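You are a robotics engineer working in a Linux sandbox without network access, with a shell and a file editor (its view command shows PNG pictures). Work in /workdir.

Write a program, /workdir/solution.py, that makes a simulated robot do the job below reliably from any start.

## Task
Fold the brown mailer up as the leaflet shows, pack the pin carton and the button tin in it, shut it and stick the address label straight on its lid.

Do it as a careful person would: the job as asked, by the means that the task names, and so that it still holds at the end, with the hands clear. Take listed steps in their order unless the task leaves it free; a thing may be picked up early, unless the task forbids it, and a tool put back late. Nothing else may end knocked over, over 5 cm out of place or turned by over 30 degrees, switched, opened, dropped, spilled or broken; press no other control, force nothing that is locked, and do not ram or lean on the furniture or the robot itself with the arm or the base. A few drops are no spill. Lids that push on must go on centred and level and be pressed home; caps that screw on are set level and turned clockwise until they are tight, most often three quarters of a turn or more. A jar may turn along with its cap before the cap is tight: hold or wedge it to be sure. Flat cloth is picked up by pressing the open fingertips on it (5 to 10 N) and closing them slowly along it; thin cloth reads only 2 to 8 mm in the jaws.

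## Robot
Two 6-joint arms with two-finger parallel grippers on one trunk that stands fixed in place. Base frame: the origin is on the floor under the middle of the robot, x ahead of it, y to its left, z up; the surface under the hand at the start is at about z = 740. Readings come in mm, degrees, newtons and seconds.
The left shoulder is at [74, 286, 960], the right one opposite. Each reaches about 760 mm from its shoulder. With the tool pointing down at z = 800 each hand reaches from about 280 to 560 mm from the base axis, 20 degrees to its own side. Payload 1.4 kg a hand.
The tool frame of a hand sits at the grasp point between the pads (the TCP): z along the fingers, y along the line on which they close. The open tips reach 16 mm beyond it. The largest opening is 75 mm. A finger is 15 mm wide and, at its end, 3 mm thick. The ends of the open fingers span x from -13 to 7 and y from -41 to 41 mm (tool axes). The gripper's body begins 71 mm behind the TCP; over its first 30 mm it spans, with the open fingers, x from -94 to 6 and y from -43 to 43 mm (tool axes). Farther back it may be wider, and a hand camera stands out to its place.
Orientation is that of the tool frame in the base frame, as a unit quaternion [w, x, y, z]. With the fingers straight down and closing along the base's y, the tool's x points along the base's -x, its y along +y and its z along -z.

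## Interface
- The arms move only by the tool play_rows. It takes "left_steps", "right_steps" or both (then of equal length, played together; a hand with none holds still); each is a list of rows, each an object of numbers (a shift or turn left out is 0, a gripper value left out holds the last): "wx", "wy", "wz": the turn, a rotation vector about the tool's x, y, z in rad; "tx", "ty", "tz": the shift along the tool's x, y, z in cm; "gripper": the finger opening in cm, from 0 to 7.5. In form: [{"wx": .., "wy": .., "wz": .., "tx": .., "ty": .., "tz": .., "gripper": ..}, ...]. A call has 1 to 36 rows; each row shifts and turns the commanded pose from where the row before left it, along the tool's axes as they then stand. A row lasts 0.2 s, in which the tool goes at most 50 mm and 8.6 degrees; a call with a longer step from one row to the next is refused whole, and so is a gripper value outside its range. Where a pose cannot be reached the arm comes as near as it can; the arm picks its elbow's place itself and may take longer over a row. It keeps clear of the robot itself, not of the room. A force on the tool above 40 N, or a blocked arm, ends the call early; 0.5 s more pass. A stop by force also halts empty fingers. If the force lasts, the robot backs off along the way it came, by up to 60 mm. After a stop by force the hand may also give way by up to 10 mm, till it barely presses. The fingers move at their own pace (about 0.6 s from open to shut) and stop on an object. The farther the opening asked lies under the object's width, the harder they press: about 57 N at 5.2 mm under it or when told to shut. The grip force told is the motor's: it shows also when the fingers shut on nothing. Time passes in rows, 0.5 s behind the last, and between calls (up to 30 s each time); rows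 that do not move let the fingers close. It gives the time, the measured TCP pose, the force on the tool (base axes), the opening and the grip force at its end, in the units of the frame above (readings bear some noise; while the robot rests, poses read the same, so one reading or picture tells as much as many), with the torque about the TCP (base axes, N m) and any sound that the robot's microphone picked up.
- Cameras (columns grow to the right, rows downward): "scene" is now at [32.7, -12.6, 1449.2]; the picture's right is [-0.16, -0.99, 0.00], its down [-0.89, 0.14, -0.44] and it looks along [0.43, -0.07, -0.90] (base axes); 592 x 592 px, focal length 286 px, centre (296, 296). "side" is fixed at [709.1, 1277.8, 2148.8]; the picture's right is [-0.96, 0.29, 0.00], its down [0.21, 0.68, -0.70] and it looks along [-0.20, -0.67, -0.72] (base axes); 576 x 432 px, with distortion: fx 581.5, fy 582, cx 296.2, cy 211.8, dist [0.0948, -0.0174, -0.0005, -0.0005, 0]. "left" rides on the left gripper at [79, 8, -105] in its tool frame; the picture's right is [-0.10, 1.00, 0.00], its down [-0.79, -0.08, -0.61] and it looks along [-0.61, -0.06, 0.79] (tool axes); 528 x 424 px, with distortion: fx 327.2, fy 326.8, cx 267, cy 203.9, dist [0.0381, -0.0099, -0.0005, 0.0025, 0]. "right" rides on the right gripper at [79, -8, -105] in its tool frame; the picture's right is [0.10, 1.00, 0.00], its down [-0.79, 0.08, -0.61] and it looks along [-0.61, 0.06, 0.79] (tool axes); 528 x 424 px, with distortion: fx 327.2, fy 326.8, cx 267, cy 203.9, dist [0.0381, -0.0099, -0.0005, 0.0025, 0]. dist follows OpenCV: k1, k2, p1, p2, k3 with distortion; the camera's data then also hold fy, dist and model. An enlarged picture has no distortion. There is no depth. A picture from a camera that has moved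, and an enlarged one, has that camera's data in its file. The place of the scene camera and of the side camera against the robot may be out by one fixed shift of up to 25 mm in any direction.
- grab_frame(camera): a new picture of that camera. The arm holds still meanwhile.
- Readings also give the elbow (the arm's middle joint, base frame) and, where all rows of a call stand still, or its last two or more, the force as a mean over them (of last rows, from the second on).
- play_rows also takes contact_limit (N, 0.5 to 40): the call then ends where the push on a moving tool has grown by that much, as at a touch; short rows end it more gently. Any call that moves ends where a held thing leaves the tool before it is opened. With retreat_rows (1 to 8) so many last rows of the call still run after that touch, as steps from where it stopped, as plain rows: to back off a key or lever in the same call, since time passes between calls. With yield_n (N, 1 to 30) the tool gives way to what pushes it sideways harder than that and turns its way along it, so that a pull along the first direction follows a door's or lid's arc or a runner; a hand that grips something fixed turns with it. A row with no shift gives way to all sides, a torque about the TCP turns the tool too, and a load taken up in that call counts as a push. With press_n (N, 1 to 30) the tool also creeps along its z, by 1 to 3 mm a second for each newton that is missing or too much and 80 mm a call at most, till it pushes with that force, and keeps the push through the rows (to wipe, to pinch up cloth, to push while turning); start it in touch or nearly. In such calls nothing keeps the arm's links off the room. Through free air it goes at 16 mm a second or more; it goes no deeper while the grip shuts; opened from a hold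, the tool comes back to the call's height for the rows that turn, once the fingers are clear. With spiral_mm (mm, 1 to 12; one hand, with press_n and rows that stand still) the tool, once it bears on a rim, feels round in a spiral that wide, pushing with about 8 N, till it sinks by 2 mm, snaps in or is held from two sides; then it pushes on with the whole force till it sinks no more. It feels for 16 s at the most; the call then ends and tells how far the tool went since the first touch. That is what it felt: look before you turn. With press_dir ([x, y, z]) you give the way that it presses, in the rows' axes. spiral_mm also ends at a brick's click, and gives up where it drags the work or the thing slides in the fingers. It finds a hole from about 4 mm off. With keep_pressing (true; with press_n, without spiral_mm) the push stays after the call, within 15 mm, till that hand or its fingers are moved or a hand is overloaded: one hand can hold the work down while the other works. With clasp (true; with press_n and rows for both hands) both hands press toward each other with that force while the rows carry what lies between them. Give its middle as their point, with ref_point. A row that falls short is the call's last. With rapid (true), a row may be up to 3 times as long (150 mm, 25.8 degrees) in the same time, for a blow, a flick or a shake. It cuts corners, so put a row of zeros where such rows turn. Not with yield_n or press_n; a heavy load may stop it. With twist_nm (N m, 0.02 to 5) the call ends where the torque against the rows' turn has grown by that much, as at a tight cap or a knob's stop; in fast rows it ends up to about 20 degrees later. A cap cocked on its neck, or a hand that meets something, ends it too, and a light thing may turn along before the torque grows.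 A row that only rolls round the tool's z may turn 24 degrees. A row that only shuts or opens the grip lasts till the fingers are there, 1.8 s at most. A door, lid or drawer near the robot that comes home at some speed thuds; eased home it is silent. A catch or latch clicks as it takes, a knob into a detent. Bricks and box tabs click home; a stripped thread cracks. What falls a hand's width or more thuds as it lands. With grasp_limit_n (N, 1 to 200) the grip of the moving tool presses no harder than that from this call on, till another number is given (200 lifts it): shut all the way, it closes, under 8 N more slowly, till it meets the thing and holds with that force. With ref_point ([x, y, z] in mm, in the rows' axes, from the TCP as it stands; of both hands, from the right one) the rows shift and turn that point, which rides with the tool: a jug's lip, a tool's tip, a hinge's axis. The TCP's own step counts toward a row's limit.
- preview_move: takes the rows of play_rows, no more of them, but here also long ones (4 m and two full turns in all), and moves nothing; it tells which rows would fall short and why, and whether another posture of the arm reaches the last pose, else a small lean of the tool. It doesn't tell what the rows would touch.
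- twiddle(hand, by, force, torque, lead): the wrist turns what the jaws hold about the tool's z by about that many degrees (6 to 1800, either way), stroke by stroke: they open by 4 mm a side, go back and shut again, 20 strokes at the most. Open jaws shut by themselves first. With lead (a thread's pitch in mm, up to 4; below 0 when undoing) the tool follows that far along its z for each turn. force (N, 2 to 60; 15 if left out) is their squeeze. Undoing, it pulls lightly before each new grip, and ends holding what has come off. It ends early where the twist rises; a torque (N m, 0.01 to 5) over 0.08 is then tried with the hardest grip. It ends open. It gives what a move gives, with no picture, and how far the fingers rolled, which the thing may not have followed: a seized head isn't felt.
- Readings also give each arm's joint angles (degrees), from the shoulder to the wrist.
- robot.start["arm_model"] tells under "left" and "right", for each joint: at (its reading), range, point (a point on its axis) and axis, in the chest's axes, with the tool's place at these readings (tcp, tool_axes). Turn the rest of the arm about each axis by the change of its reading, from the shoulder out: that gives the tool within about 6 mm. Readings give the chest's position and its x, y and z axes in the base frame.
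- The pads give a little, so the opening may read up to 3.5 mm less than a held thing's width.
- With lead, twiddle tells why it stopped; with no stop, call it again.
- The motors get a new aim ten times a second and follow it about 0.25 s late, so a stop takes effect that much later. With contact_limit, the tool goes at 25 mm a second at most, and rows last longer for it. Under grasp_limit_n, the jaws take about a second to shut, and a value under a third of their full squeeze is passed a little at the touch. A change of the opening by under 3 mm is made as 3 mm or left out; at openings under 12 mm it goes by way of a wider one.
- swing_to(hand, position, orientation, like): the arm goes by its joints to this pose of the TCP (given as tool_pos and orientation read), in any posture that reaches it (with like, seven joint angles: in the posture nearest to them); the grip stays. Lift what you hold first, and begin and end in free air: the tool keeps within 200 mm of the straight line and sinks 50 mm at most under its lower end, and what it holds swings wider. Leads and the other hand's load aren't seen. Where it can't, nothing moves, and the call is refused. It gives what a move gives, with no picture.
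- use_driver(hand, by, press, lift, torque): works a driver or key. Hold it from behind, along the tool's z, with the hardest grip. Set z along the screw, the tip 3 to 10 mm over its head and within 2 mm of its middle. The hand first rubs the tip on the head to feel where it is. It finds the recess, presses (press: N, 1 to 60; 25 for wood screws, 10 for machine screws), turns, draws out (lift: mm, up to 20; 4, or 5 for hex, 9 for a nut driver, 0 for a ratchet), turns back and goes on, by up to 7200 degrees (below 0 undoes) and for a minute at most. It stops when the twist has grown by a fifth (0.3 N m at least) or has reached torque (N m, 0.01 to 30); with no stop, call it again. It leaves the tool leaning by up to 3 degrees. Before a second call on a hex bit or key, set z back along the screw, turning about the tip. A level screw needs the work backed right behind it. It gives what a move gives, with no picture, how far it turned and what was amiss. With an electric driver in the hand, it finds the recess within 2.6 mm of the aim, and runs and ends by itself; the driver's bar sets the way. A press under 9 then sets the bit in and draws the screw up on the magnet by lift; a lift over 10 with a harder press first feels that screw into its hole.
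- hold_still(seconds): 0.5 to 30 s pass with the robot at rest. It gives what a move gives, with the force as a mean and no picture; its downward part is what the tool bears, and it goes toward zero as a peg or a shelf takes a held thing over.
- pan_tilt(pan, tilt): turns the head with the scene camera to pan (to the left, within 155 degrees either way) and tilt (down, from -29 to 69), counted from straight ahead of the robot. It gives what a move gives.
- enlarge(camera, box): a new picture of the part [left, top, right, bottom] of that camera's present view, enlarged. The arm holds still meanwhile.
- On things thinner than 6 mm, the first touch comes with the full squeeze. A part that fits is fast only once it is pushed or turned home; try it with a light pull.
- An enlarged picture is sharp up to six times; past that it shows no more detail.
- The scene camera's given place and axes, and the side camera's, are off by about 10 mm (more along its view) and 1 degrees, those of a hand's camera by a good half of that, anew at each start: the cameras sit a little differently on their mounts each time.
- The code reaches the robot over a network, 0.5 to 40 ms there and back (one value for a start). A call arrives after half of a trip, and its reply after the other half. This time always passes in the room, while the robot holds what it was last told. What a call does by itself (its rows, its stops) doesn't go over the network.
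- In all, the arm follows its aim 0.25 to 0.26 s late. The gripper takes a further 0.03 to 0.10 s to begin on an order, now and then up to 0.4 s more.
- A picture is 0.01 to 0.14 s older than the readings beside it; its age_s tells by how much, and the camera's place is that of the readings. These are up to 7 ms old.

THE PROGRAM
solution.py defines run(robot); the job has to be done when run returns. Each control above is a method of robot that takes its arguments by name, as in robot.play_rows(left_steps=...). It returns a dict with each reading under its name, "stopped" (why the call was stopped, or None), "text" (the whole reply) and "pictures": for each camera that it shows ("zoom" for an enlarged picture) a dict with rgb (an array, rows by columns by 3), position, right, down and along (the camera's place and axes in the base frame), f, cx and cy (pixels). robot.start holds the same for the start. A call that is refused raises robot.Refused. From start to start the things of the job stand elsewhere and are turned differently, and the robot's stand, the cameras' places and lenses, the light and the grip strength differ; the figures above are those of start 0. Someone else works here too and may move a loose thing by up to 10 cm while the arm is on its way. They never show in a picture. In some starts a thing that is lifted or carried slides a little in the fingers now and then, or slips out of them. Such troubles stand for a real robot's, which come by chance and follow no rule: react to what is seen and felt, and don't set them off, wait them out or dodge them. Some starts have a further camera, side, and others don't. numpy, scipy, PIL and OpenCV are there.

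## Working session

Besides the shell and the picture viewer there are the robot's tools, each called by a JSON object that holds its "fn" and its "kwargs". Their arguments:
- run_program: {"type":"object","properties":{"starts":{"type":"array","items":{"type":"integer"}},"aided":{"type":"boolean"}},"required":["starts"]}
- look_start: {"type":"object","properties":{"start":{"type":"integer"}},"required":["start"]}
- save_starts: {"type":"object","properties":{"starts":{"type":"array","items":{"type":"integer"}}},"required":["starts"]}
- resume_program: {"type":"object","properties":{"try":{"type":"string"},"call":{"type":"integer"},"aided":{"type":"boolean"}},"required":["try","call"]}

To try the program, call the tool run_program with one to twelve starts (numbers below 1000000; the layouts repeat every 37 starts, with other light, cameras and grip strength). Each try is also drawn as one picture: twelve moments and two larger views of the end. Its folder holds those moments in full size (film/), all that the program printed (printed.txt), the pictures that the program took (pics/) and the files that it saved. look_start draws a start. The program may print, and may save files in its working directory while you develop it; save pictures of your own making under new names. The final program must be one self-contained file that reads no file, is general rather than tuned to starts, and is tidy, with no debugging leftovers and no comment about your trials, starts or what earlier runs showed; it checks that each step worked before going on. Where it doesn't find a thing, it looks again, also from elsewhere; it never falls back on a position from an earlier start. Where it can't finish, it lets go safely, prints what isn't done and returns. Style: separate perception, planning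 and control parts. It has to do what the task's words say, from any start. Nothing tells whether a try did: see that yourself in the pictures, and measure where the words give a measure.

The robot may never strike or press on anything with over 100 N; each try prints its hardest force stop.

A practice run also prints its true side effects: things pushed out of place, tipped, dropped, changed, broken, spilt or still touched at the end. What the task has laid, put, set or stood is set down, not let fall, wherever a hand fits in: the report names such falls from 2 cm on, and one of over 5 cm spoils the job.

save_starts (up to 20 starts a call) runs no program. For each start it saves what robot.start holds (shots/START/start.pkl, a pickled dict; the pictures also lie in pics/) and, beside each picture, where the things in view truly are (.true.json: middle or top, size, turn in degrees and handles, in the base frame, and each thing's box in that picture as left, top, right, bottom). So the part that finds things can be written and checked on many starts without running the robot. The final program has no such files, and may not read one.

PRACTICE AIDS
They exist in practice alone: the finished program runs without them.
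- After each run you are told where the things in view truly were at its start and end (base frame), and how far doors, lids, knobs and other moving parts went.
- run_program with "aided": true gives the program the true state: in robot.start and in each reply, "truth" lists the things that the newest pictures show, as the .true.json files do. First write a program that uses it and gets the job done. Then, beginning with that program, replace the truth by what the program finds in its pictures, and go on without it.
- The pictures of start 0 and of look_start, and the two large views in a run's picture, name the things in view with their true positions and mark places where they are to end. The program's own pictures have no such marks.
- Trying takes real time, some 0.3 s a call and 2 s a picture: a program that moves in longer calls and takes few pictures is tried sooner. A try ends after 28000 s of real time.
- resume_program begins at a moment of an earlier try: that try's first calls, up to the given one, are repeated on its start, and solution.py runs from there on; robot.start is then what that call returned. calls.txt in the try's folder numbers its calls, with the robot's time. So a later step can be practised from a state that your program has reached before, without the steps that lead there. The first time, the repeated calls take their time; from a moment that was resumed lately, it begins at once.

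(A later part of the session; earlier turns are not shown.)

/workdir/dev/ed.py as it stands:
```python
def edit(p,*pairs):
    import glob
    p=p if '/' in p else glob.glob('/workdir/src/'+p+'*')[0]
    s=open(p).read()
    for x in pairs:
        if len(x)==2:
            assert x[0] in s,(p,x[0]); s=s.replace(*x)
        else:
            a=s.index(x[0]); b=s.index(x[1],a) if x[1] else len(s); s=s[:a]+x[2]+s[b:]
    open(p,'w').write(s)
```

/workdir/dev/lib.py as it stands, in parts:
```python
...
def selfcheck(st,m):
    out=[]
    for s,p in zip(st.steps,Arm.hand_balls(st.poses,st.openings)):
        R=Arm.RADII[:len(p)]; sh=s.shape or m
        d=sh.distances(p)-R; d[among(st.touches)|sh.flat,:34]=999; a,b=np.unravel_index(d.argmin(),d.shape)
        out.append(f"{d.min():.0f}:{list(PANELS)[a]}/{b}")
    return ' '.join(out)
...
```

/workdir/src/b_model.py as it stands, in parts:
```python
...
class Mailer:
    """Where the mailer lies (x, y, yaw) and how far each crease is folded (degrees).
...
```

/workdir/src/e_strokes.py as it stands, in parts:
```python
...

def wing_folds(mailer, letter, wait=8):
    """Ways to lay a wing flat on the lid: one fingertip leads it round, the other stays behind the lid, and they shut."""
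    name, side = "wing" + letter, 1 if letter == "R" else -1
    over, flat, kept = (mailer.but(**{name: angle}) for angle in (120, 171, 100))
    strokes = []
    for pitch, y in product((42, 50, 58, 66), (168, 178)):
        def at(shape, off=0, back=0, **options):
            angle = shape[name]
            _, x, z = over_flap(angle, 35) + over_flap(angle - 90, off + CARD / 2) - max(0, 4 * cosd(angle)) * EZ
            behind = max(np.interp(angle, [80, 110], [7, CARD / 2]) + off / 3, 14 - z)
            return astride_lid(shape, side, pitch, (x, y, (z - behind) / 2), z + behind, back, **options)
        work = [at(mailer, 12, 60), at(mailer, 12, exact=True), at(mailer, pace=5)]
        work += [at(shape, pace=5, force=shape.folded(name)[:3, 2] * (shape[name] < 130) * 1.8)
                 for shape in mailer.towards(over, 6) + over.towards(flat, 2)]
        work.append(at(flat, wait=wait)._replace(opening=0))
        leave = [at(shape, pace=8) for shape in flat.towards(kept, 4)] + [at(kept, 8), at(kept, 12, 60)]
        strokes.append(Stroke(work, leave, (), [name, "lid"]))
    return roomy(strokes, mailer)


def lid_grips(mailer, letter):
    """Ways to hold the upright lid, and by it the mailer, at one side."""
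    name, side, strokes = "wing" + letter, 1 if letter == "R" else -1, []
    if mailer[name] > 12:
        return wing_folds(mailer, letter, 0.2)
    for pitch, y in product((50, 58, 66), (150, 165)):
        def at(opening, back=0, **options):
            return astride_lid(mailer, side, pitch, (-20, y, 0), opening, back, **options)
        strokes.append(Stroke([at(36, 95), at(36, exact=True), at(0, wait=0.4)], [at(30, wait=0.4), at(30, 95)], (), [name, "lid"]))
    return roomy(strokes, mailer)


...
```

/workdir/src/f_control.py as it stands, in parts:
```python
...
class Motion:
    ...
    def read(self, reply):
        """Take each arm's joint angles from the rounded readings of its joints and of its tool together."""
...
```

```bash
cd /workdir && cat dev/lib.py dev/maps.py dev/off.py exp/s1.py mk.sh
```

```text
import sys,pickle,re,glob,json,time
for _f in sorted(glob.glob('/workdir/src/*.py')): exec(compile(open(_f).read(),_f,'exec'))
np.set_printoptions(suppress=True,linewidth=200,precision=1,legacy="1.25")
def layout(i):
    o={}
    for f in glob.glob(f'/workdir/shots/{i}/pics/*.true.json'):
        d=json.load(open(f)); d=d if isinstance(d,list) else d.get('things',d)
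        for t in d: o[t['name']]=t
    return o
def shot(i): return pickle.load(open(f'/workdir/shots/{i}/start.pkl','rb'))
def offline(i,edge=300,leaf=760):
    st=shot(i);tr=layout(i);W=World()
    for n in ('pin carton','button tin'):
        if n in tr: t=tr[n]; W.things[n]=Prism(level_frame([*t['centre'][:2],t['yaw']],748.5),rectangle(*t['size'][:2]),17)
    if 'address label' in tr: t=tr['address label']; W.things['feeder']=Prism(level_frame([*t['centre'][:2],t['yaw']],777.5)@frame([0,28,0]),rectangle(120,143),75)
    W.things['leaflet']=Prism(frame([leaf+30,30,880]),rectangle(60,420),280)
    W.edge=np.array([1,0,-float(edge)]); b=tr['brown mailer']; W.mailer=Mailer([*b['centre'][:2],b['yaw']])
    return W,Planner(W,[Arm(st,h) for h in HANDS])
def settle_plan(W,P,ways,say=True):
    for k in range(8):
        t=time.time();s,h=ways(W.mailer);p=P.here(s,h)
        if p:
            if say: print(' ok',p.arm.hand,p.stroke.poses[0][:3,2],p.stroke.poses[0][:3,3],W.mailer.place,'hold' if p.hold else '',p.hold.poses[2][:3,3] if p.hold else '',round(time.time()-t,1))
            return p
        p,pl=P.shift(s,h)
        if say: print('   drag',p.arm.hand,pl,'lift' if (pl==W.mailer.place).all() else 'press' if p.stroke.work[-1].force is not None else 'grip',round(time.time()-t,1))
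        W.mailer=(p.stroke.leave[-1].shape or W.mailer).but(pl)
    raise Trouble('drags')
def selfcheck(st,m):
    out=[]
    for s,p in zip(st.steps,Arm.hand_balls(st.poses,st.openings)):
        R=Arm.RADII[:len(p)]; sh=s.shape or m
        d=sh.distances(p)-R; d[among(st.touches)|sh.flat,:34]=999; a,b=np.unravel_index(d.argmin(),d.shape)
        out.append(f"{d.min():.0f}:{list(PANELS)[a]}/{b}")
    return ' '.join(out)
def reachmap(P,S,arm=1,rs=range(300,640,40),step=15):
    a=P.arms[arm]; print('yaw-bearing ',' '.join(f'{y:4d}' for y in range(-180,180,step)))
    for r in rs:
        b=-30*a.side; pl=np.array([[a.shoulder[0]+r*cosd(b),a.shoulder[1]+r*sind(b),y+b] for y in range(-180,180,step)])
        sl=np.max([P.slack(a,st,level_frame(pl,741.4)) for st in S],0); print(f'{r:11d} ',' '.join(f'{s:4.0f}' if s>2.5 else '   .' for s in sl))
def load_ck(run,n):
    import io,zlib,base64
    class U(pickle.Unpickler):
        def persistent_load(s,k): return globals().get(k)
    g={}; exec(open(f'/workdir/runs/{run}/ck{n}.txt').read(),g)
    return U(io.BytesIO(zlib.decompress(base64.b64decode(g['STATE'])))).load()[0]
def placemap(P,S,H=None,xs=(380,440,500,560),ys=(-80,0,80),step=20,margin=0):
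    th=P.world.things; P.world.things={}; e=P.world.edge; P.world.edge=np.array([1,0,-320.])
    print('     yaw ',' '.join(f'{y:4d}' for y in range(-180,180,step)))
    for x in xs:
        for y in ys:
            out=[]
            for yaw in range(-180,180,step):
                p=P.choose(S,H,level_frame([[x,y,yaw]],741.4),margin)[1]
                out.append('   '+(p.arm.hand[0] if p else '.'))
            print(f'{x:4d} {y:4d}',' '.join(out))
    P.world.things=th; P.world.edge=e
def chk(P,S,H=None): p=P.here(S,H); print(len(S),H and len(H),P.here(S) is not None,p and (p.arm.hand,p.stroke.poses[2][:3,2]),p and p.hold and p.hold.poses[2][:3,2:].T.ravel()); return p
def pairs(P,S,H):
    b=P.world.mailer.base
    def fit(X): return [(a,s,P.try_stroke(a,s,b,0)) for a in P.arms for s in X if P.slack(a,s,b[None])[0]>2.5 and P.try_stroke(a,s,b,0) is not None]
    out=[]
    for (a,s,B),(h,t,O) in product(fit(S),fit(H)):
        if a is not h:
            D=norm(B[:,:,None]-O[len(t.work)-1])-Arm.RADII[:,None]-Arm.RADII
            out.append((D.min().round(),np.unravel_index(D.argmin(),D.shape),a.hand,s.poses[2][:3,2],t.poses[2][:3,2:].T.ravel()))
    for o in sorted(out,key=lambda o:-o[0])[:4]: print(o)
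def pm(P,S,H=None,xs=(400,440,480),ys=(-60,0,60),tag=''):
    W=P.world; print(tag,len(S),H and len(H)); th,e=W.things,W.edge; W.things=World().things; W.things['leaflet']=W.things['leaflet'].at(frame([1300,0,890])); W.edge=np.array([1,0,-320.])
    for x in xs:
        print(x,' | '.join(''.join((lambda p:(p.arm.hand[0] if p else '.'))(P.choose(S,H,level_frame([[x,y,yaw]],741.4),4)[1]).translate(str.maketrans('lr.','LR_') if yaw==-90 else {}) for yaw in range(-170,0,10)) for y in ys))
    W.things,W.edge=th,e
def load_views(path):
    d=pickle.load(open(path if path[0]=='/' else f'/workdir/runs/{path}.pkl','rb')); V=[]
    for e in d['views']:
        v=View({**e['p'],'rgb':cv2.imdecode(e['png'],1)},e['T'],[np.pad(b,((0,60-len(b)),(0,0)),'edge') for b in e['balls']],e['balance']); v.tag=e['tag']; V.append(v)
    return V,d
def draw(v,m=None,w=None,text='',polys=()):
    im=np.clip(v.colours*1.2,0,255).astype('u1')[...,::-1].copy(); im[v.free==0,0]=160; k=(w or im.shape[1])/im.shape[1]; im=cv2.resize(im,None,fx=k,fy=k,interpolation=cv2.INTER_AREA if k<1 else cv2.INTER_CUBIC)
    if m is not None:
        E=visible_edges(v,panel_frames(m))
        for p_,b in zip(E.pixels,E.bare): cv2.circle(im,tuple((((p_+.5)*k-.5)*8).astype(int)),6,(0,0,255) if b else (255,255,0),-1,cv2.LINE_AA,3)
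    for P in polys: cv2.polylines(im,[(((v.project(P)+.5)*k-.5)*8).astype('i4')],True,(0,255,255),1,cv2.LINE_AA,3)
    cv2.putText(im,text or getattr(v,'tag',''),(3,14),0,.5,(0,255,255),1); return im
def sheet(ims,cols,out='/tmp/m.png'):
    H=max(i.shape[0] for i in ims); W=max(i.shape[1] for i in ims); M=np.zeros((-(-len(ims)//cols)*H,cols*W,3),'u1')
    for k,i in enumerate(ims): M[k//cols*H:,k%cols*W:][:i.shape[0],:i.shape[1]]=i
    cv2.imwrite(out,M)
def offline(i):
    st=shot(i);tr=layout(i);W=World(); A=[Arm(st,h) for h in HANDS]; V=[]; b=tr['brown mailer']; W.mailer=m=Mailer([*b['centre'][:2],b['yaw']])
    for c,p in st['pictures'].items():
        if c in HANDS: continue
        v=View(p,camera_frame(p),[a.balls(a.q,75)[0] for a in A])
        for a in A: v.cover(np.linspace(*linkage(a.q,a.side)[1][1:3],5),np.full(5,75.)); v.cover(a.balls(a.q,75)[0,52:57],np.full(5,70.))
        m2,sh=locate([v],m,60,0); v.T=m.base@inverse(m2.base)@v.T; V.append(v)
    W.edge=find_table_edge(V[:1]); W.things['leaflet']=find_leaflet(V)
    for n in ('pin carton','button tin'):
        if n in tr: t=tr[n]; W.things[n]=Prism(level_frame([*t['centre'][:2],t['yaw']],748.5),rectangle(*t['size'][:2]),17)
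    if 'address label' in tr: t=tr['address label']; W.label=level_frame([*t['centre'][:2],t['yaw']],815); W.things['feeder']=Prism(W.label@frame([0,28,-37.5]),rectangle(120,143),75)
    return W,Planner(W,A)
def topview(W,ms=(),text=''):
    im=np.zeros((200,300,3),'u1'); f=lambda P:(np.c_[(675-P[:,1])/4.5,(930-P[:,0])/4.5]*8).astype('i4')
    im[:int((930+W.edge[2])/4.5)]=(40,70,40)
    for n,s in W.things.items():
        if s: cv2.fillPoly(im,[f(apply(s.T,s.outline-(110*EZ if n=='leaflet' else 0)))],(200,200,200),8,3)
    for m,c in zip(ms,[(60,120,190),(0,255,255),(255,255,0),(255,0,255)]*9):
        for n in PANELS: cv2.polylines(im,[f(apply(m.base@m.folded(n),HULLS[n]))],True,c,1,8,3)
    cv2.putText(im,text,(3,14),0,.5,(0,255,255),1); return im
class Log:
    def __init__(s,run):
        s.dir=glob.glob(f'/workdir/runs/{run}*')[0]; s.__dict__.update(pickle.load(open(s.dir+'/log.pkl','rb'))); s.files=sorted(glob.glob(s.dir+'/pics/*zoom.png'),key=lambda f:int(f.split('/')[-1].split('_')[0]))
    def view(s,i):
        e=s.views[i]; v=View({**e['p'],'rgb':cv2.imread(s.files[e['k']])[...,::-1]},e['T'],[np.pad(b,((0,60-len(b)),(0,0)),'edge') for b in e['balls']],e['balance']); v.tag=str(i); return v
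    def m(s,k,w='true'): p,f=s.looks[k][w]; return Mailer(p,**f)
exec(open('/workdir/dev/lib.py').read())
W,P=offline(28); pl=[430,0,-90]
ears={n+l:72 for n in('front_ear','back_ear') for l in 'LR'}
hR=dict(outerR=90,topR=90,innerR=90,front_earR=90,back_earR=90); hL=dict(outerL=90,topL=90,innerL=90,front_earL=90,back_earL=90)
box=dict(front=90,back=90,**hR,**hL); wb=dict(box,wingL=92,wingR=92)
ST={'liftF':(dict(back=33),lambda m:(lifts(m,'front',[58,50]),None)),
'liftF2':(dict(back=35,front=29),lambda m:(lifts(m,'front',[58,50]),None)),
**{f'sq{b}_{t}':(dict(back=b,front=45),lambda m,t=t:([s for s in front_folds(m) if s.work[-1].shape['front']==90+t],None)) for b in (30,36,53) for t in (59,52,45,38)},
'pushB1':(dict(front=80,back=30),lambda m:wall_pushes(m,'back',100)),
'sq':(dict(back=35,front=45),lambda m:(front_folds(m,[59]),None)),
'liftB':({},lambda m:(lifts(m,'back'),None)),
'pushB0':(dict(front=28,back=32),lambda m:wall_pushes(m,'back',100)),'pushB':(dict(front=88,back=53),lambda m:wall_pushes(m,'back',150)),
'pushF':(dict(front=28,back=53),lambda m:wall_pushes(m,'front',150)),
**{n:(dict(front=88,back=88),lambda m,n=n:ear_pushes(m.but(front_earR=-20,back_earR=-20 if n[0]=='b' else 75),n)) for n in ('back_earR','front_earR')},
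'sideR':(dict(ears,front=88,back=88),lambda m:side_lifts(m,'R')),
'nudge':(dict(ears,front=88,back=80,outerR=47),lambda m:wall_pushes(m,'back',94)),
'rollR':(dict(ears,front=88,back=88,outerR=47,innerR=4),lambda m:roll_overs(m,'R')),
'sideL':({**ears,**hR,'front':90,'back':90},lambda m:side_lifts(m,'L')),
'rollL':({**ears,**hR,'front':90,'back':90,'outerL':47,'innerL':4},lambda m:roll_overs(m,'L')),
'drop':(box,lambda m:(item_drops(m,item_grip(31),52,6,34),None)),
'tuck':(box,lambda m:tuck_folds(m,122)),
'wingR':(dict(box,tuck=65),lambda m:(wing_folds(m,'R'),lid_grips(m,'L'))),
'wingL':(dict(box,tuck=65,wingR=103),lambda m:(wing_folds(m,'L'),lid_grips(m,'R'))),
'tuckin':(dict(box,tuck=65,wingR=103,wingL=103),tuck_ins),
'pat':(dict(front=70,back=35,rear=35),lambda m:(pats(m),None)),
}
def go(k):
    import io,contextlib
    f,w=ST[k]; W.mailer=m=Mailer(pl,**f); b=io.StringIO()
    with contextlib.redirect_stdout(b): pm(P,*w(m),xs=(360,400,440,480),tag=k)
    return b.getvalue()
if __name__=='__main__':
    from multiprocessing import Pool
    for o in Pool(2).imap(go,sys.argv[1:] or ST): print(o,end='')
exec(open('/workdir/dev/lib.py').read())
class Fake:
    def __init__(s,st): s.start=st
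class FM(Motion):
    rows=0
    def play(s,tracks,carrying=False,**o):
        for a,t in tracks.items():
            a.aim=np.array(t[-1][0]); a.q=a.aim.copy()
            if t[-1][1] is not None: a.opening=s.asked[a.hand]=t[-1][1]
            if o.get('grasp_limit_n') in (6,12) and a.opening==0: a.opening=51
        s.rows+=len(t)+3; return True
Lookout.look=lambda s,*a,**k:s.watch()
def _fi(s,n): s.hands.go(s.arms[0],s.planner.looks_down(s.arms[0],s.world.things[n].T[:3,3],(240,290))[0])
def _fl(s): s.hands.go(s.arms[1],s.planner.looks_down(s.arms[1],s.world.label[:3,3],(240,290))[0])
Lookout.find_item,Lookout.find_label=_fi,_fl
OUT=[]; _pf=Hands.perform
def perform(s,plan,*a,**k):
    r=_pf(s,plan); OUT.append(plan.arm.hand[0]); m=s.world.mailer
    if plan.hold and 'front' in plan.hold.touches: s.world.mailer=m.but(front=min(m['front'],90))
    return r
Hands.perform=perform
class Off(Job):
    def __init__(s,i):
        Job.__init__(s,Fake(shot(i))); s.motion.__class__=FM; s.world.__dict__.update(offline(i)[0].__dict__); OUT.clear(); s.out=OUT
        for a in s.arms: s.hands.park(a)
    def slide(s,r):
        Job.slide(s,r); p=s.mailer.place; s.out.append(f'({p[0]:.0f},{p[1]:.0f},{wrap(p[2]):.0f})')
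def go(i):
    j=Off(i); t=time.process_time()
    try:
        for n,f in (('',j.lay_out),('W',j.raise_walls),('E',j.turn_ears),('S',lambda:[j.close_side(c) for c in 'LR']),('P',lambda:[j.pack('button tin',34,12),j.pack('pin carton',-32,6)]),
                ('Wi',lambda:j.fold_flaps()),('T',j.shut_lid),('L',j.stick_label)):
            j.out.append(' '+n+':'); f()
    except Exception as e:
        j.out.append(' FAIL '+repr(e)); pickle.dump((j.mailer.place,j.mailer.folds,[a.aim for a in j.arms]),open(f'/tmp/fail{i}.pkl','wb'))
        if not isinstance(e,Trouble): import traceback; traceback.print_exc()
    print(i,''.join(j.out),f'sim {j.motion.rows*.2:.0f} cpu {time.process_time()-t:.0f}',flush=True)
if __name__=='__main__':
    from multiprocessing import Pool
    Pool(2).map(go,[int(a) for a in sys.argv[1:]] or range(37),1)
def main(j,spy):
    if not STATE: j.lookout.calibrate()
    if j.world.label is None: j.lookout.survey(); print('edge',j.world.edge,'leaf',j.world.things['leaflet'].T[:3,3]); j.lookout.look()
    if max(j.mailer['front'],j.mailer['back'])<5: j.lay_out()
    j.raise_walls(); j.turn_ears()
    j.close_side('L'); j.close_side('R')
    if 'button tin' in j.world.things: j.pack('button tin',34,12)
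    if 'pin carton' in j.world.things: j.pack('pin carton',-32,6)
    j.lookout.look()
    j.fold_flaps()
    j.shut_lid()
    j.stick_label(); spy.pic('l'); print(apply(inverse(tm().base),true('address label')[:3,3]),spy.tr['address label']['yaw']-spy.mailer().place[2])
    j.lookout.look()
#!/bin/bash
# mk.sh exp/file [run call]...
cd /workdir; f=$1; shift; { cat src/*.py dev/h.py
while [ $# -gt 0 ]; do cat runs/$1/ck$2.txt; echo "STATES[$(awk -v n=$2 '$1==n{print $2}' runs/$1/calls.txt)]=STATE"; shift 2; done; cat $f; } > solution.py; python3 -m py_compile solution.py
```

```bash
cd /workdir && sed -n 195,300p src/a_geom.py | grep -n "hand_balls" ; sed -n '/^class Arm/,/def reach/p' src/a_geom.py; cat > /tmp/t1.py <<'E'
exec(open('/workdir/dev/maps.py').read().split("def go")[0])
m=Mailer(pl,**dict(box,tuck=65))
roomy0=roomy
roomy=lambda s,m,l=2:s
for st in wing_folds(m,'R'): print(st.poses[2][:3,2],selfcheck(st,m))
E
python3 /tmp/t1.py
```

```text
class Arm:
    """One arm: where its tool truly is for given joint readings, as far as that has been measured."""

    PLAY = np.radians([0.09, 0.07, 0.02, 0.03, 0.08, 0.08])
    FLEX = np.radians([0, 0.081, -0.022, 0.313, 0.176, 0])
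    WRIST_PLAY = np.radians([0, 0, 0, 0.15, 0, 0])
    GAIN = np.radians([0.12, -0.28, 0.07, 0.1, -0.21, 0.03])
    GIVE = np.radians([0.19, 0.2, 0.16, 5, 5, 6.4]) / 1000  # how far each joint yields to a torque of 1 N mm
    MIDDLE = np.radians([40, 35, 75, 60, 90, 0])
    LEAN = about(1000 * EZ, EY, -0.8)
    WEIGHTS = np.triu(np.ones((6, 5)), -1) * np.array([1.47, 0.98, 0.47, 0.4, 0.7]) * 9.81e-3

    # Balls (x, y, z, radius) in the tool frame that stand for one shut finger and for the rest of the hand.
    FINGER = np.array([(x, radius, z, radius) for z, radius, back, count in
                       ((14, 2, -6, 2), (4, 3, -14, 3), (-7, 4, -23, 3), (-20, 6.5, -33, 3), (-36, 10, -45, 3),
                        (-56, 14, -58, 3)) for x in np.linspace(back, 7 - radius, count)])
    PALM = np.array([(x, y, -80, 11) for x in (-85, -58, -30, -3) for y in (-34, 0, 34)]
                    + [(-44, 0, -125, 36), (15, 0, -122, 12), (45, 0, -118, 12), (84, 0, -112, 25)], float)
    RADII = np.r_[FINGER[:, 3].repeat(2), PALM[:, 3], 36, 42, 50, 45, 50, 50, 50, 50, 50, 45]
    FINGERS, BEHIND_FINGERS, HAND, UPPER, WHOLE = np.s_[:34, 34:, :50, 56:, :]
    FEW = [0, 34, 36, 43, 45, 49, 51, 52]
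    PARTS = np.s_[0:34:2, 1:34:2, 34:47, 47:50, 50:52, 52:57, 56:]  # fingers, palm, camera, wrist, forearm, upper arm

    def __init__(self, start, hand):
        self.hand = hand
        self.side = 1 if hand == "left" else -1
        self.shoulder = SHOULDER * [1, -self.side, 1]
        self.offsets, self.mount_error, self.shift = np.zeros(6), np.zeros(6), np.zeros(3)
        self.mount = inverse(tool_frame(start, hand)) @ camera_frame(start["pictures"][hand])
        self.q = joint_angles(tool_frame(start, hand), self.side)[0]
        self.aim = self.q.copy()
        self.way = np.zeros(6)
        self.opening = start[hand + "_gripper_width"]

    def strain(self, q):
        """How far the joints lie from their readings through the gears' error and the arm's weight."""
        T, points, axes = linkage(q, self.side)
        hand = (T @ [-40, 0, -90, 1])[..., None, :3]
        centres = np.concatenate([(points[..., 1:4, :] + points[..., 2:5, :]) / 2, points[..., 5:, :], hand], -2)
        levers = self.WEIGHTS @ centres - self.WEIGHTS.sum(1)[:, None] * points
        load = levers[..., 0] * axes[..., 1] - levers[..., 1] * axes[..., 0]
        return self.FLEX * load + self.WRIST_PLAY * np.tanh(load / 0.05) + self.GAIN * (q - self.MIDDLE)

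    def pose_at(self, q, way=0):
        true = q + self.strain(q) - self.PLAY * way + self.offsets
        return frame(self.shift) @ self.LEAN @ linkage(true, self.side)[0]

    def camera_at(self, q, way=0):
        return self.pose_at(q, way) @ self.mount @ small_frame(self.mount_error)

    @property
    def pose(self):
        return self.pose_at(self.q, self.way)

    @property
    def aimed(self):
        return self.pose_at(self.aim)

    @property
    def standing(self):
        return self.balls(self.aim, self.opening)[0]

    def reach(self, goals, exact=True):
[-0.7  0.  -0.7] 79:tuck/0 37:tuck/16 36:tuck/22 34:tuck/22 28:tuck/22 20:tuck/22 9:tuck/17 1:tuck/22 -9:tuck/22 -9:tuck/22 -7:tuck/24 -10:tuck/24 -8:tuck/22 -11:tuck/22 -9:tuck/22 1:tuck/22 6:tuck/17 51:tuck/1
[-0.7  0.  -0.7] 80:tuck/0 38:tuck/16 37:tuck/16 35:tuck/16 29:tuck/16 21:tuck/16 10:tuck/11 3:tuck/22 -4:tuck/22 -10:tuck/24 -7:tuck/16 -4:tuck/16 -11:tuck/24 -6:tuck/24 -4:tuck/22 3:tuck/22 9:tuck/17 52:tuck/1
[-0.8  0.  -0.6] 85:tuck/0 42:tuck/11 42:tuck/11 41:tuck/17 36:tuck/17 27:tuck/17 15:tuck/17 4:tuck/17 -4:tuck/22 -10:tuck/22 -5:tuck/22 -7:tuck/24 -9:tuck/22 -10:tuck/22 -2:tuck/22 4:tuck/17 11:tuck/17 57:tuck/1
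[-0.8  0.  -0.6] 85:tuck/0 41:tuck/5 42:tuck/5 40:tuck/11 35:tuck/11 26:tuck/11 15:tuck/11 6:tuck/17 -0:tuck/22 -4:tuck/24 -10:tuck/24 -7:tuck/24 -8:tuck/24 -3:tuck/22 1:tuck/22 6:tuck/17 10:tuck/11 57:tuck/1
[-0.8  0.  -0.5] 84:back/2 45:tuck/5 46:tuck/11 46:tuck/11 40:tuck/11 32:tuck/11 21:tuck/17 9:tuck/17 3:tuck/17 -10:tuck/22 -7:tuck/22 -4:tuck/22 -11:tuck/22 -5:tuck/22 3:tuck/17 9:tuck/17 17:tuck/17 62:tuck/1
[-0.8  0.  -0.5] 89:back/2 43:tuck/5 44:tuck/5 44:tuck/5 38:tuck/5 30:tuck/11 19:tuck/11 9:tuck/11 1:tuck/17 -4:tuck/22 -6:tuck/16 -7:tuck/16 -2:tuck/22 -3:tuck/22 1:tuck/17 9:tuck/11 15:tuck/11 62:tuck/1
[-0.9  0.  -0.4] 83:back/0 47:tuck/5 46:back/2 46:back/2 44:tuck/11 36:tuck/11 26:tuck/11 15:tuck/17 5:tuck/17 -1:tuck/22 -8:tuck/22 -7:tuck/22 -4:tuck/22 4:tuck/22 5:tuck/17 15:tuck/17 22:tuck/11 68:tuck/1
[-0.9  0.  -0.4] 87:back/2 45:tuck/5 45:tuck/1 46:tuck/5 40:tuck/5 32:tuck/5 23:tuck/11 12:tuck/11 4:tuck/17 -1:tuck/22 -4:tuck/16 -7:tuck/16 -3:tuck/22 1:tuck/17 5:tuck/17 12:tuck/11 18:tuck/11 66:tuck/1
```

```bash
cd /workdir && cat > /tmp/t1.py <<'E'
exec(open('/workdir/dev/maps.py').read().split("def go")[0])
import inspect
src=open('/workdir/src/e_strokes.py').read()
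a=src.index('def wing_folds'); b=src.index('def lid_grips')
exec(src[a:b].replace('product((42, 50, 58, 66), (168, 178))','product((50, 58, 66,74), (146,152,160))'))
m=Mailer(pl,**dict(box,tuck=65))
roomy0=roomy
roomy=lambda s,m,l=2:s
for st in wing_folds(m,'R'): print(st.poses[2][:3,2],st.poses[2][2,3].round(),selfcheck(st,m))
E
python3 /tmp/t1.py
```

```text
[-0.8  0.  -0.6] 98.0 74:back/0 36:wingR/42 33:back/2 33:back/2 27:back/3 27:back/3 16:tuck/23 5:tuck/23 0:tuck/28 -15:tuck/28 -9:tuck/28 -7:tuck/28 -14:tuck/28 -9:tuck/28 2:tuck/28 5:tuck/23 12:tuck/23 59:tuck/5
[-0.8  0.  -0.6] 104.0 80:back/0 36:back/2 33:back/2 33:back/2 32:back/3 28:tuck/23 17:tuck/23 5:tuck/23 1:tuck/23 -10:tuck/28 -5:tuck/30 -7:tuck/22 -8:tuck/28 -7:tuck/28 1:tuck/23 5:tuck/23 13:tuck/23 58:tuck/5
[-0.8  0.  -0.6] 112.0 81:back/2 42:back/2 40:back/2 40:back/2 36:tuck/17 27:tuck/17 16:tuck/17 8:tuck/23 0:tuck/22 -5:tuck/22 -11:tuck/22 -9:tuck/22 -7:tuck/22 -3:tuck/22 1:tuck/22 8:tuck/23 12:tuck/17 57:tuck/1
[-0.8  0.  -0.5] 96.0 79:back/0 35:back/2 32:back/2 32:back/2 26:back/3 26:back/3 24:topR/2 13:tuck/23 4:tuck/23 -3:tuck/28 -10:tuck/28 -9:tuck/28 -6:tuck/28 2:tuck/28 4:tuck/23 13:tuck/23 21:tuck/23 57:back/3
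[-0.8  0.  -0.5] 102.0 79:back/0 35:back/2 32:back/2 32:back/2 31:back/3 31:back/3 24:tuck/17 13:tuck/23 2:tuck/23 -3:tuck/28 -7:tuck/28 -4:tuck/22 -6:tuck/28 2:tuck/23 3:tuck/23 13:tuck/23 21:tuck/17 63:back/3
[-0.8  0.  -0.5] 110.0 81:back/0 41:back/2 39:back/2 39:back/2 39:back/3 33:tuck/17 22:tuck/17 11:tuck/17 4:tuck/23 -3:tuck/22 -9:tuck/22 -11:tuck/22 -4:tuck/22 0:tuck/22 5:tuck/23 11:tuck/17 18:tuck/17 64:tuck/1
[-0.9  0.  -0.4] 94.0 83:back/0 34:back/2 31:back/2 31:back/2 25:back/3 25:back/3 22:topR/2 22:tuck/23 10:tuck/23 7:tuck/23 1:tuck/28 1:tuck/28 5:tuck/28 7:tuck/23 12:tuck/23 22:tuck/23 22:topR/2 59:back/1
[-0.9  0.  -0.4] 100.0 83:back/0 34:back/2 31:back/2 31:back/2 31:back/3 31:back/3 28:topR/2 21:tuck/17 10:tuck/23 3:tuck/23 1:tuck/28 -1:tuck/22 3:tuck/23 3:tuck/23 11:tuck/23 21:tuck/17 27:tuck/17 59:back/3
[-0.9  0.  -0.4] 108.0 83:back/0 40:back/2 38:back/2 38:back/2 38:back/3 38:back/3 28:tuck/17 17:tuck/17 10:tuck/23 1:tuck/23 -5:tuck/22 -8:tuck/22 1:tuck/22 3:tuck/23 11:tuck/17 17:tuck/17 24:tuck/17 63:back/3
[-1.   0.  -0.3] 92.0 86:back/0 33:back/2 30:back/2 29:back/2 24:back/3 24:back/3 22:topR/2 22:topR/2 19:tuck/23 10:tuck/23 12:tuck/28 10:tuck/23 10:tuck/23 12:tuck/23 20:tuck/23 22:topR/2 22:topR/2 57:back/1
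[-1.   0.  -0.3] 98.0 86:back/0 33:back/2 30:back/2 30:back/2 30:back/3 30:back/3 28:topR/2 27:tuck/17 18:tuck/23 6:tuck/23 9:tuck/22 5:tuck/23 6:tuck/23 10:tuck/23 19:tuck/23 27:tuck/17 28:topR/2 57:back/1
[-1.   0.  -0.3] 106.0 86:back/0 39:back/2 37:back/2 38:back/2 38:back/3 38:topR/2 34:tuck/11 23:tuck/17 14:tuck/17 6:tuck/23 3:tuck/22 1:tuck/23 3:tuck/23 10:tuck/23 15:tuck/17 23:tuck/17 30:tuck/17 60:back/3
```

```bash
cd /workdir && python3 - <<'E'
exec(open('dev/ed.py').read())
edit('e',('product((42, 50, 58, 66), (168, 178))','product((58, 66, 73, 80), (151, 160, 170))'))
E
python3 dev/maps.py wingR wingL tuck
```

```text
wingR 4 2
360 ......r._........ | .......rR........ | ........Rr.......
400 .......r_........ | .......rR........ | ........Rr.......
440 .......r_........ | ........R........ | ........R........
480 ........_........ | ........R........ | ........R........
wingL 4 4
360 .......l_........ | ........L........ | ........_........
400 .......l_........ | ........L........ | ........_l.......
440 ........_........ | ........L........ | ........_l.......
480 ........_........ | ........L........ | ........_........
tuck 1948 4
360 ....l.llRrrr..... | .....lllLrrrr.... | ....llllLlrrr....
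400 ......lrRrrrrr... | .....lllLrrrr.... | ...lllllLrr......
440 .......lRrrr.r... | ......llRrr...... | ..ll.lllLr.......
480 .......lRrr....r. | .r.....lRr....... | .l....llLr.......
```

```bash
cd /workdir && cat src/f_control.py dev/h.py
```

```text
# =========================================================================== control: moving the arms

def eased(lengths):
    """Where, counted in steps of these lengths, a move is after each row if it starts, slows down and ends softly."""
    paces = np.maximum(lengths, 3)
    for i in reversed(range(len(paces) - 1)):
        paces[i] = min(paces[i], paces[i + 1] + 5)
    times = np.r_[0, np.cumsum(np.maximum(lengths / paces, 1))]
    speeds = np.r_[0.2, 0.55, np.ones(int(np.ceil(times[-1])) - 1), 0.6, 0.28, 0.08]
    return np.interp(np.cumsum(speeds) / speeds.sum(), times / times[-1], range(len(times)))


class Motion:
    """Plays joint paths as rows, allowing for the joints' friction, and keeps the arms' state up to date."""

    DRAG = np.radians([0.05, 0.18, 0.15, 0.48, 0.52, 0.5])

    def __init__(self, robot):
        self.robot = robot
        self.arms = [Arm(robot.start, hand) for hand in HANDS]
        self.command = {hand: tool_frame(robot.start, hand) for hand in HANDS}
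        self.asked = {arm.hand: arm.opening for arm in self.arms}
        self.lead = {hand: np.zeros(6) for hand in HANDS}
        self.reply = robot.start
        self.clicks = 0

    def read(self, reply):
        """Take each arm's joint angles from the rounded readings of its joints and of its tool together."""
        self.reply = reply
        for arm in self.arms:
            rough, told = np.radians(reply[arm.hand + "_joint angles"])[JOINTS], tool_frame(reply, arm.hand)
            T, points, axes = linkage(rough, arm.side)
            J = np.vstack([np.cross(axes, T[:3, 3] - points).T / 80, axes.T, np.eye(6)])
            miss = np.r_[(told[:3, 3] - T[:3, 3]) / 80, rotvec(told[:3, :3] @ T[:3, :3].T), np.zeros(6)]
            q = rough + np.linalg.lstsq(J, miss, rcond=None)[0]
            arm.way = np.clip(arm.way + (q - arm.q) / np.radians(0.2), -1, 1)
            arm.q, arm.opening = q, reply[arm.hand + "_gripper_width"]

    def rebase(self, *arms):
        """After a stop the robot's commands lie where the tools are."""
        for arm in arms:
            self.command[arm.hand], self.lead[arm.hand] = tool_frame(self.reply, arm.hand), np.zeros(6)
            self.asked[arm.hand], arm.aim = None, arm.q.copy()

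    def trim(self, arm, share):
        """Put a share of a free arm's miss down to the robot's command lying elsewhere than thought."""
        told, aimed = linkage(np.array([arm.q, arm.aim]), arm.side)[0]
        command, twist = self.command[arm.hand], rotvec(told @ inverse(aimed))
        self.command[arm.hand] = frame(command[:3, 3] + share * (told - aimed)[:3, 3],
                                       rot(share * twist / 2) @ command[:3, :3])

    def row(self, arm, q, opening):
        hand, limit = arm.hand, np.radians(0.3)
        self.lead[hand] = np.clip(self.lead[hand] + 2 * (q - arm.aim), -self.DRAG, self.DRAG)
        goal = linkage(np.clip(q + self.lead[hand], LOW + limit, HIGH - limit), arm.side)[0]
        far, angle = gap(self.command[hand], goal)
        goal = blend(self.command[hand], goal, 1 / max(1, far / 49, angle / 8.4))
        step = inverse(self.command[hand]) @ goal
        self.command[hand], arm.aim = goal, np.array(q)
        row = dict(zip(("wx", "wy", "wz", "tx", "ty", "tz"), map(float, np.r_[rotvec(step), step[:3, 3] / 10])))
        if opening is not None and opening != self.asked[hand]:
            self.asked[hand] = opening
            row["gripper"] = float(np.clip(opening / 10, 0, 7.5))
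        return row

    def play(self, tracks, carrying=False, **options):
        """Play for one or both arms a track of (joint readings, opening); False if the robot stopped early.

        Card that gives way between the fingers ends a call as a lost load does, so the tracks are then taken up again.
        """
        done, count = 0, max(map(len, tracks.values()))
        while done < count:
            size = int(np.ceil((count - done) / np.ceil((count - done) / 36)))
            rows = {arm.hand + "_steps": [self.row(arm, *row) for row in track[done:done + size]] for arm, track in tracks.items()}
            self.read(self.robot.play_rows(**rows, **options))
            text = self.reply["text"]
            self.clicks += sum(line.count("click") for line in text.splitlines() if line.startswith("heard"))
            if self.reply["stopped"]:
                held = {arm: [(arm.aim, None)] * 2 for arm in self.arms if arm not in tracks}
                emptied = re.search(r"row (\d+).*held thing left", text)
                self.rebase(*self.arms)
                if carrying or not (emptied and held and self.play(held, carrying=True)):
                    return False
                size = int(emptied[1])
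            elif "now the measured" in text or "out of reach" in text:
                self.rebase(*tracks)
                return False
            done += size
        return True

    def glide(self, arm, rows, openings, wait=0, **options):
        """Play rows of joint readings with a soft start and end; the fingers move by 4 mm or more at a time."""
        opening = arm.opening if self.asked[arm.hand] is None else self.asked[arm.hand]
        table = np.vstack([np.r_[arm.aim, opening], np.c_[rows, np.broadcast_to(openings, len(rows))]])
        poses, track, last = linkage(table[:, :6], arm.side)[0], [], table[-1, -1]
        marks = eased(gap(poses[:-1], poses[1:])[0])
        for *q, wanted in np.transpose([np.interp(marks, range(len(table)), column) for column in table.T]):
            if abs(wanted - opening) >= 4 or abs(wanted - last) < 0.01:
                opening = last if abs(wanted - last) < 4 else wanted
            track.append((q, opening))
        return self.play({arm: track + track[-1:] * round(wait / 0.2)}, **options)

    def settle(self, arm, within=0.9):
        """Correct the command of an arm that stands in free air until its tool is where it was sent."""
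        for _ in range(3):
            far, angle = gap(arm.aimed, arm.pose)
            if far < within and angle < 0.8:
                return
            self.trim(arm, 0.9)
            self.lead[arm.hand] = np.clip(self.lead[arm.hand] + (arm.aim - arm.q) / 2, -self.DRAG, self.DRAG)
            self.play({arm: [(arm.aim, None)] * 2})

    def loaded(self, arm, step, base):
        """The pose to aim at for the tool to stay at a step's pose and to exert its force there."""
        pose = base @ step.pose
        if step.force is None:
            return pose
        q = arm.reach(pose)[0]
        return arm.pose_at(q + arm.GIVE * (arm.levers(q, step.foot) @ base[:3, :3] @ step.force))

    def follow(self, arm, steps, base):
        """Take a hand through steps that are given against base; False if the robot stopped early."""
        poses, openings = [arm.aimed], [arm.opening if self.asked[arm.hand] is None else self.asked[arm.hand]]
        for step, following in zip(steps, steps[1:] + [None]):
            if arm.reach(base @ step.pose)[1] < -3:
                raise Trouble(f"the {arm.hand} arm cannot reach")
            part = between(poses[-1], self.loaded(arm, step, base), step.pace, 6)
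            poses += list(part)
            openings += list(np.linspace(openings[-1], step.opening, len(part) + 1)[1:])
            if following and following.squeeze == step.squeeze and not (step.wait or step.exact):
                continue
            if not self.glide(arm, arm.reach(np.array(poses[1:]))[0], openings[1:], step.wait, grasp_limit_n=step.squeeze):
                return False
            if step.exact:
                self.settle(arm)
            poses, openings = poses[-1:], openings[-1:]
        return True

    def follow_together(self, courses, base):
        """Take both hands through their steps, keeping time with each other."""
        poses = {arm: [arm.aimed] for arm in courses}
        for steps in zip(*courses.values()):
            goals = {arm: self.loaded(arm, step, base) for arm, step in zip(courses, steps)}
            count = max(len(between(poses[arm][-1], goal, steps[0].pace, 6)) for arm, goal in goals.items())
            for arm, goal in goals.items():
                poses[arm] += list(blend(poses[arm][-1], goal, np.arange(1, count + 1) / count))
        return self.play({arm: [(q, None) for q in arm.reach(np.array(each))[0]] for arm, each in poses.items()})


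# =========================================================================== control: taking pictures

class Eyes:
    """Takes views, and keeps what has been learnt about the cameras."""

    def __init__(self, robot, arms):
        self.robot, self.arms = robot, {arm.hand: arm for arm in arms}
        pictures = robot.start["pictures"]
        self.lenses = {name: (each["f"], [each["cx"], each["cy"]], each["rgb"].shape[1::-1]) for name, each in pictures.items()}
        self.fixed = {name: camera_frame(each) for name, each in pictures.items() if name not in HANDS}
        self.balances = {}

    def view(self, camera, points=None):
        """What a camera sees, enlarged to some points if they are given."""
        arm, (f, middle, size) = self.arms.get(camera), self.lenses[camera]
        T, low, high = arm.camera_at(arm.q, arm.way) if arm else self.fixed[camera], np.zeros(2), np.array(size)
        if points is not None:
            local = apply(inverse(T), points)
            pixels = local[:, :2] / np.maximum(local[:, 2:], 1) * f + middle
            low = np.clip(pixels.min(0), 0, high - 60)
            high = np.clip(pixels.max(0), low + 60, high)
        picture = self.robot.enlarge(camera=camera, box=[int(each) for each in (*low, *high)])["pictures"]["zoom"]
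        balls = [each.balls(each.q + each.strain(each.q), each.opening)[0] for each in self.arms.values()]
        view = View(picture, T, balls, self.balances.get(camera))
        self.balances[camera] = view.balance
        return view

# ---- dev harness
import pickle,time,re,base64,zlib,io
np.set_printoptions(suppress=True,linewidth=200,precision=1,legacy="1.25")
NM={'front wall':'front','back wall':'back','lid':'lid','tuck flap':'tuck'}
for a,b in (('left','L'),('right','R')):
    NM.update({a+' outer wall':'outer'+b,a+' wall top':'top'+b,a+' inner wall':'inner'+b,a+' back ear':'back_ear'+b,a+' front ear':'front_ear'+b,a+' lid wing':'wing'+b})
def sh(f): return ' '.join(f"{k.replace('front_ear','fe').replace('back_ear','be').replace('outer','o').replace('inner','i').replace('top','t').replace('wing','w')}={v:.0f}" for k,v in f.items() if abs(v)>1.5)
class Spy:
    def __init__(s,r): s.r=r; s.start=r.start; s.n=0; s.zooms=0; s.tr={}; s.ang={}; s.note(r.start); s.ims=[]; s.cams={}; s.t=0
    def note(s,r):
        s.seen={}; s.t=r.get('time_s',getattr(s,'t',0))
        for t in r.get('truth',[]):
            s.tr[t['name']]=t
            if t['name'][13:] in NM: s.seen[NM[t['name'][13:]]]=t['now']
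        s.ang.update(s.seen)
    def __getattr__(s,k):
        def f(**kw):
            s.n+=1; s.zooms+=k=="enlarge"; r=getattr(s.r,k)(**kw); s.note(r)
            if k=='play_rows':
                ex=[l for l in r['text'].split('\n') if l and not re.match(r'(left_|right_|time_s|chest|head|left joints|right joints|truth|stops so far)',l)]
                if ex: print('   !',s.n,str(ex)[:230])
            return r
        return f
    def mailer(s):
        b=s.tr['brown mailer']; return Mailer([*b['centre'][:2],b['yaw']],**s.ang)
    def pic(s,tag,cams=('scene','side'),c=None,rad=200):
        c=apply(JOBS[0].mailer.base,[0,20,50]) if c is None else c
        for cam in cams:
            if cam in HANDS: im=s.grab_frame(camera=cam)['pictures'][cam]['rgb']
            else:
                if cam not in s.cams:
                    try: s.cams[cam]=s.grab_frame(camera=cam)['pictures'][cam]
                    except Exception: s.cams[cam]=None
                p=s.cams[cam]
                if p is None: continue
                d=c-p['position'];z=d@p['along'];u=d@p['right']/z*p['f']+p['cx'];v=d@p['down']/z*p['f']+p['cy'];w=rad/z*p['f']
                im=s.enlarge(camera=cam,box=[int(u-w),int(v-w*.75),int(u+w),int(v+w*.75)])['pictures']['zoom']['rgb']
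            im=cv2.cvtColor(im,cv2.COLOR_RGB2BGR);h=im.shape[0];k=min(h,int(im.shape[1]*.75));im=cv2.resize(im[(h-k)//2:(h+k)//2],(400,300),interpolation=cv2.INTER_AREA)
            cv2.putText(im,tag,(3,14),0,.5,(0,255,255),1);s.ims.append(im)
    def done(s):
        if s.ims:
            n=min(4,len(s.ims))
            ims=s.ims+[0*s.ims[0]]*(-len(s.ims)%n);cv2.imwrite('m.png',np.vstack([np.hstack(ims[i:i+n]) for i in range(0,len(ims),n)]))
class P_(pickle.Pickler):
    def persistent_id(s,o):
        if isinstance(o,Spy): return 'spy'
        if isinstance(o,type) and globals().get(o.__name__) is o and o.__module__==__name__: return o.__name__
class U_(pickle.Unpickler):
    def persistent_load(s,k): return s.spy if k=='spy' else globals()[k]
SUM=[]; QLOG=[]
def say(*a): print(*a); print(*a,file=TR); SUM.append(' '.join(map(str,a)))
STATE=None; VERBOSE=False; PICS=None
def stepwise(mo,spy):
    f=Motion.follow
    def follow(self,arm,steps,base,**kw):
        if not VERBOSE or len(steps)>30: return f(self,arm,steps,base,**kw)
        for st in steps:
            old=dict(spy.ang); ok=f(self,arm,[st],base,**kw); r=self.reply; m=spy.mailer(); iB=inverse(m.base)
            print(f"    {spy.n} {arm.hand[0]} tip={apply(iB@arm.pose,TIP).round()} e={(iB[:3,:3]@(apply(arm.pose,TIP)-apply(arm.aimed,TIP))).round()} F={(iB[:3,:3]@r[arm.hand+'_ft_force']).round()} w={arm.opening:.0f}/{r[arm.hand+'_finger_force']:.0f} B={apply(inverse(base),m.base[:3,3])[:2].round()},{wrap(m.place[2]-bearing(base[:3,0])):.0f},{spy.tr['brown mailer']['tilt']}",sh({k:v for k,v in spy.seen.items() if abs(v-old.get(k,0))>1}))
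            if PICS and len(steps)>3: spy.pic(str(spy.n),PICS,rad=150)
            if not ok: return False
        return True
    Motion.follow=follow
_rd=Motion.read; TR=open('trace.txt','w'); OLD={}
def _read(s,r):
    before=[a.q.copy() for a in s.arms]; op=[a.opening for a in s.arms]; _rd(s,r); spy=SPY[0]; j=JOBS[0]
    if j.mailer is None or j.world.label is None: return
    m=tm() if spy.tr else j.mailer; iB=inverse(m.base); o=f'{spy.n} t={spy.t:.0f}'
    for a,q,w in zip(s.arms,before,op):
        if abs(a.q-q).max()>.004 or abs(a.opening-w)>1:
            o+=f" {a.hand[0]} tip={apply(iB@a.pose,TIP).round()} e={(iB[:3,:3]@(apply(a.pose,TIP)-apply(a.aimed,TIP))).round()} F={(iB[:3,:3]@r[a.hand+'_ft_force']).round()} w={a.opening:.0f}"
    if spy.tr: o+=f" B={m.place.round()},{spy.tr['brown mailer']['tilt']} "+' '.join(sh({k:99}).replace('99',f'{v:.0f}') for k,v in spy.seen.items() if abs(v-OLD.get(k,0))>1.5); OLD.update({k:v for k,v in spy.seen.items() if abs(v-OLD.get(k,0))>1.5})
    print(re.sub(r'\.(?=[ \]])','',re.sub(' +',' ',o)).replace('[ ','['),r['stopped'] or '',file=TR,flush=True)
Motion.read=_read
VLOG=[]; LOOKS=[]; SPY=[]; JOBS=[]
_vi=View.__init__
def _vinit(s,picture,T,balls=(),balance=None):
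    s.k=SPY[0].zooms-1
    VLOG.append(dict(k=s.k,n=SPY[0].n,p={k:v for k,v in picture.items() if k!='rgb'},T=T,balls=balls,balance=balance)); _vi(s,picture,T,balls,balance)
View.__init__=_vinit
def dump(): pickle.dump(dict(views=VLOG,looks=LOOKS),open('log.pkl','wb'))
def save(s):
    spy=SPY[0]; b=io.BytesIO(); r=s.motion.reply; s.motion.reply={k:v for k,v in r.items() if k!='pictures'}
    P_(b).dump((s.__dict__,spy.n,spy.tr,spy.ang)); open(f'ck{spy.n}.txt','w').write('STATE='+repr(base64.b64encode(zlib.compress(b.getvalue())))+'\n')
_sl=Job.slide
def _slide(s,r): say('  slide to',r[-1].round()); _sl(s,r)
Job.slide=_slide
_pf=Hands.perform
def perform(s,plan,*a,**k):
    T=plan.stroke.poses[0]; print(file=TR,end='\n',*(f"  do {plan.arm.hand[0]} z={T[:3,2].round(1)} at={T[:3,3].round()} n={len(plan.stroke.steps)}",'hold '+str(plan.hold.poses[2][:3,3].round()) if plan.hold else ''))
    return _pf(s,plan,*a,**k)
Hands.perform=perform
TRUST=False
def hook(j):
    spy=SPY[0]; look=Lookout.look; cal=Lookout.calibrate; fi=Lookout.find_item; fl=Lookout.find_label
    def true(n):
        t=spy.tr[n]; return j.D@level_frame([*t['centre'][:2],t['yaw']],t['centre'][2])
    def tm():
        T=true('brown mailer'); m=spy.mailer().but([*T[:2,3],bearing(T[:3,0])]); tl=spy.tr['brown mailer']['tilt']
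        if tl>3 and m['back']<60: m=m.but(rear=tl); m=m.but(m.place-np.r_[m.base[:2,:2]@m.folded('base')[:2,3],0])
        return m
    j_=dict(last=None)
    def calibrate_(s):
        cal(s)
        if spy.tr: j.D=j.mailer.base@inverse(spy.mailer().base); print('cal',j.mailer.place,spy.mailer().place,round(spy.t))
        save(j)
    def look_(s,*a,**k):
        n0=len(VLOG); pred=j.mailer
        if not TRUST: globals()['track']=lambda views,m,*a,**k:m
        look(s,*a,**k); est=j.mailer; t=tm() if spy.tr else est; last=getattr(j,'last',pred)
        LOOKS.append(dict(views=list(range(n0,len(VLOG))),n=spy.n,things={k:(v.T,v.outline,v.thickness) for k,v in j.world.things.items()},tilt=spy.tr['brown mailer']['tilt'] if spy.tr else 0,**{k:(m.place,m.folds) for k,m in dict(pred=pred,est=est,true=t,last=last).items()}))
        if not TRUST: j.world.mailer=t
        j.last=j.mailer
        err=sh({k:est[k]-t[k] for k in t.folds if abs(est[k]-t[k])>3})+(' P'+str(est.place-t.place) if norm((est.place-t.place)[:2])>2.5 or abs(wrap(est.place[2]-t.place[2]))>1 else '')
        say(f"#{spy.n} t={spy.t:.0f}",t.place.round() if gap(t.base,last.base)[0]>3 else '',sh({k:v+1e-3*0 for k,v in t.folds.items() if abs(v-last[k])>2.5}),'TILT' if LOOKS[-1]['tilt']>3 else '','ERR '+err if TRUST and err else ''); save(j); dump()
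        if LOOKS[-1]['tilt']>8 and t['back']>=60: raise KeyError('tilted')
    def cmp(n,T):
        if n in spy.tr: d=inverse(true(n))@T; print('   ',n,'err',d[:2,3],round(wrap(bearing(d[:3,0]),180),1),'at',true(n)[:3,3].round())
    def fi_(s,n,*a,**k): fi(s,n,*a,**k); cmp(n,j.world.things[n].T)
    def fl_(s): fl(s); cmp('address label',j.world.label)
    Lookout.look,Lookout.calibrate,Lookout.find_item,Lookout.find_label=look_,calibrate_,fi_,fl_
    globals().update(true=true,tm=tm)
STATES={}
def run(robot):
    global STATE; t=robot.start['time_s']; STATE=STATES[min(STATES,key=lambda k:abs(k-t))] if t>1 else None
    spy=Spy(robot); SPY.append(spy); job=Job.__new__(Job) if STATE else Job(spy); hook(job); JOBS.append(job); t0=time.time(); stepwise(None,spy)
    if STATE:
        u=U_(io.BytesIO(zlib.decompress(base64.b64decode(STATE)))); u.spy=spy
        d,spy.n,tr,ang=u.load(); job.__dict__.update(d); spy.tr={**tr,**spy.tr}; spy.ang={**ang,**spy.ang}
    try: main(job,spy)
    except Exception:
        import traceback; print(traceback.format_exc()[-400:] if 'Trouble' not in traceback.format_exc()[-100:] else traceback.format_exc()[-80:])
    dump(); spy.done(); print('real',round(time.time()-t0),'cpu',round(time.process_time()))
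```

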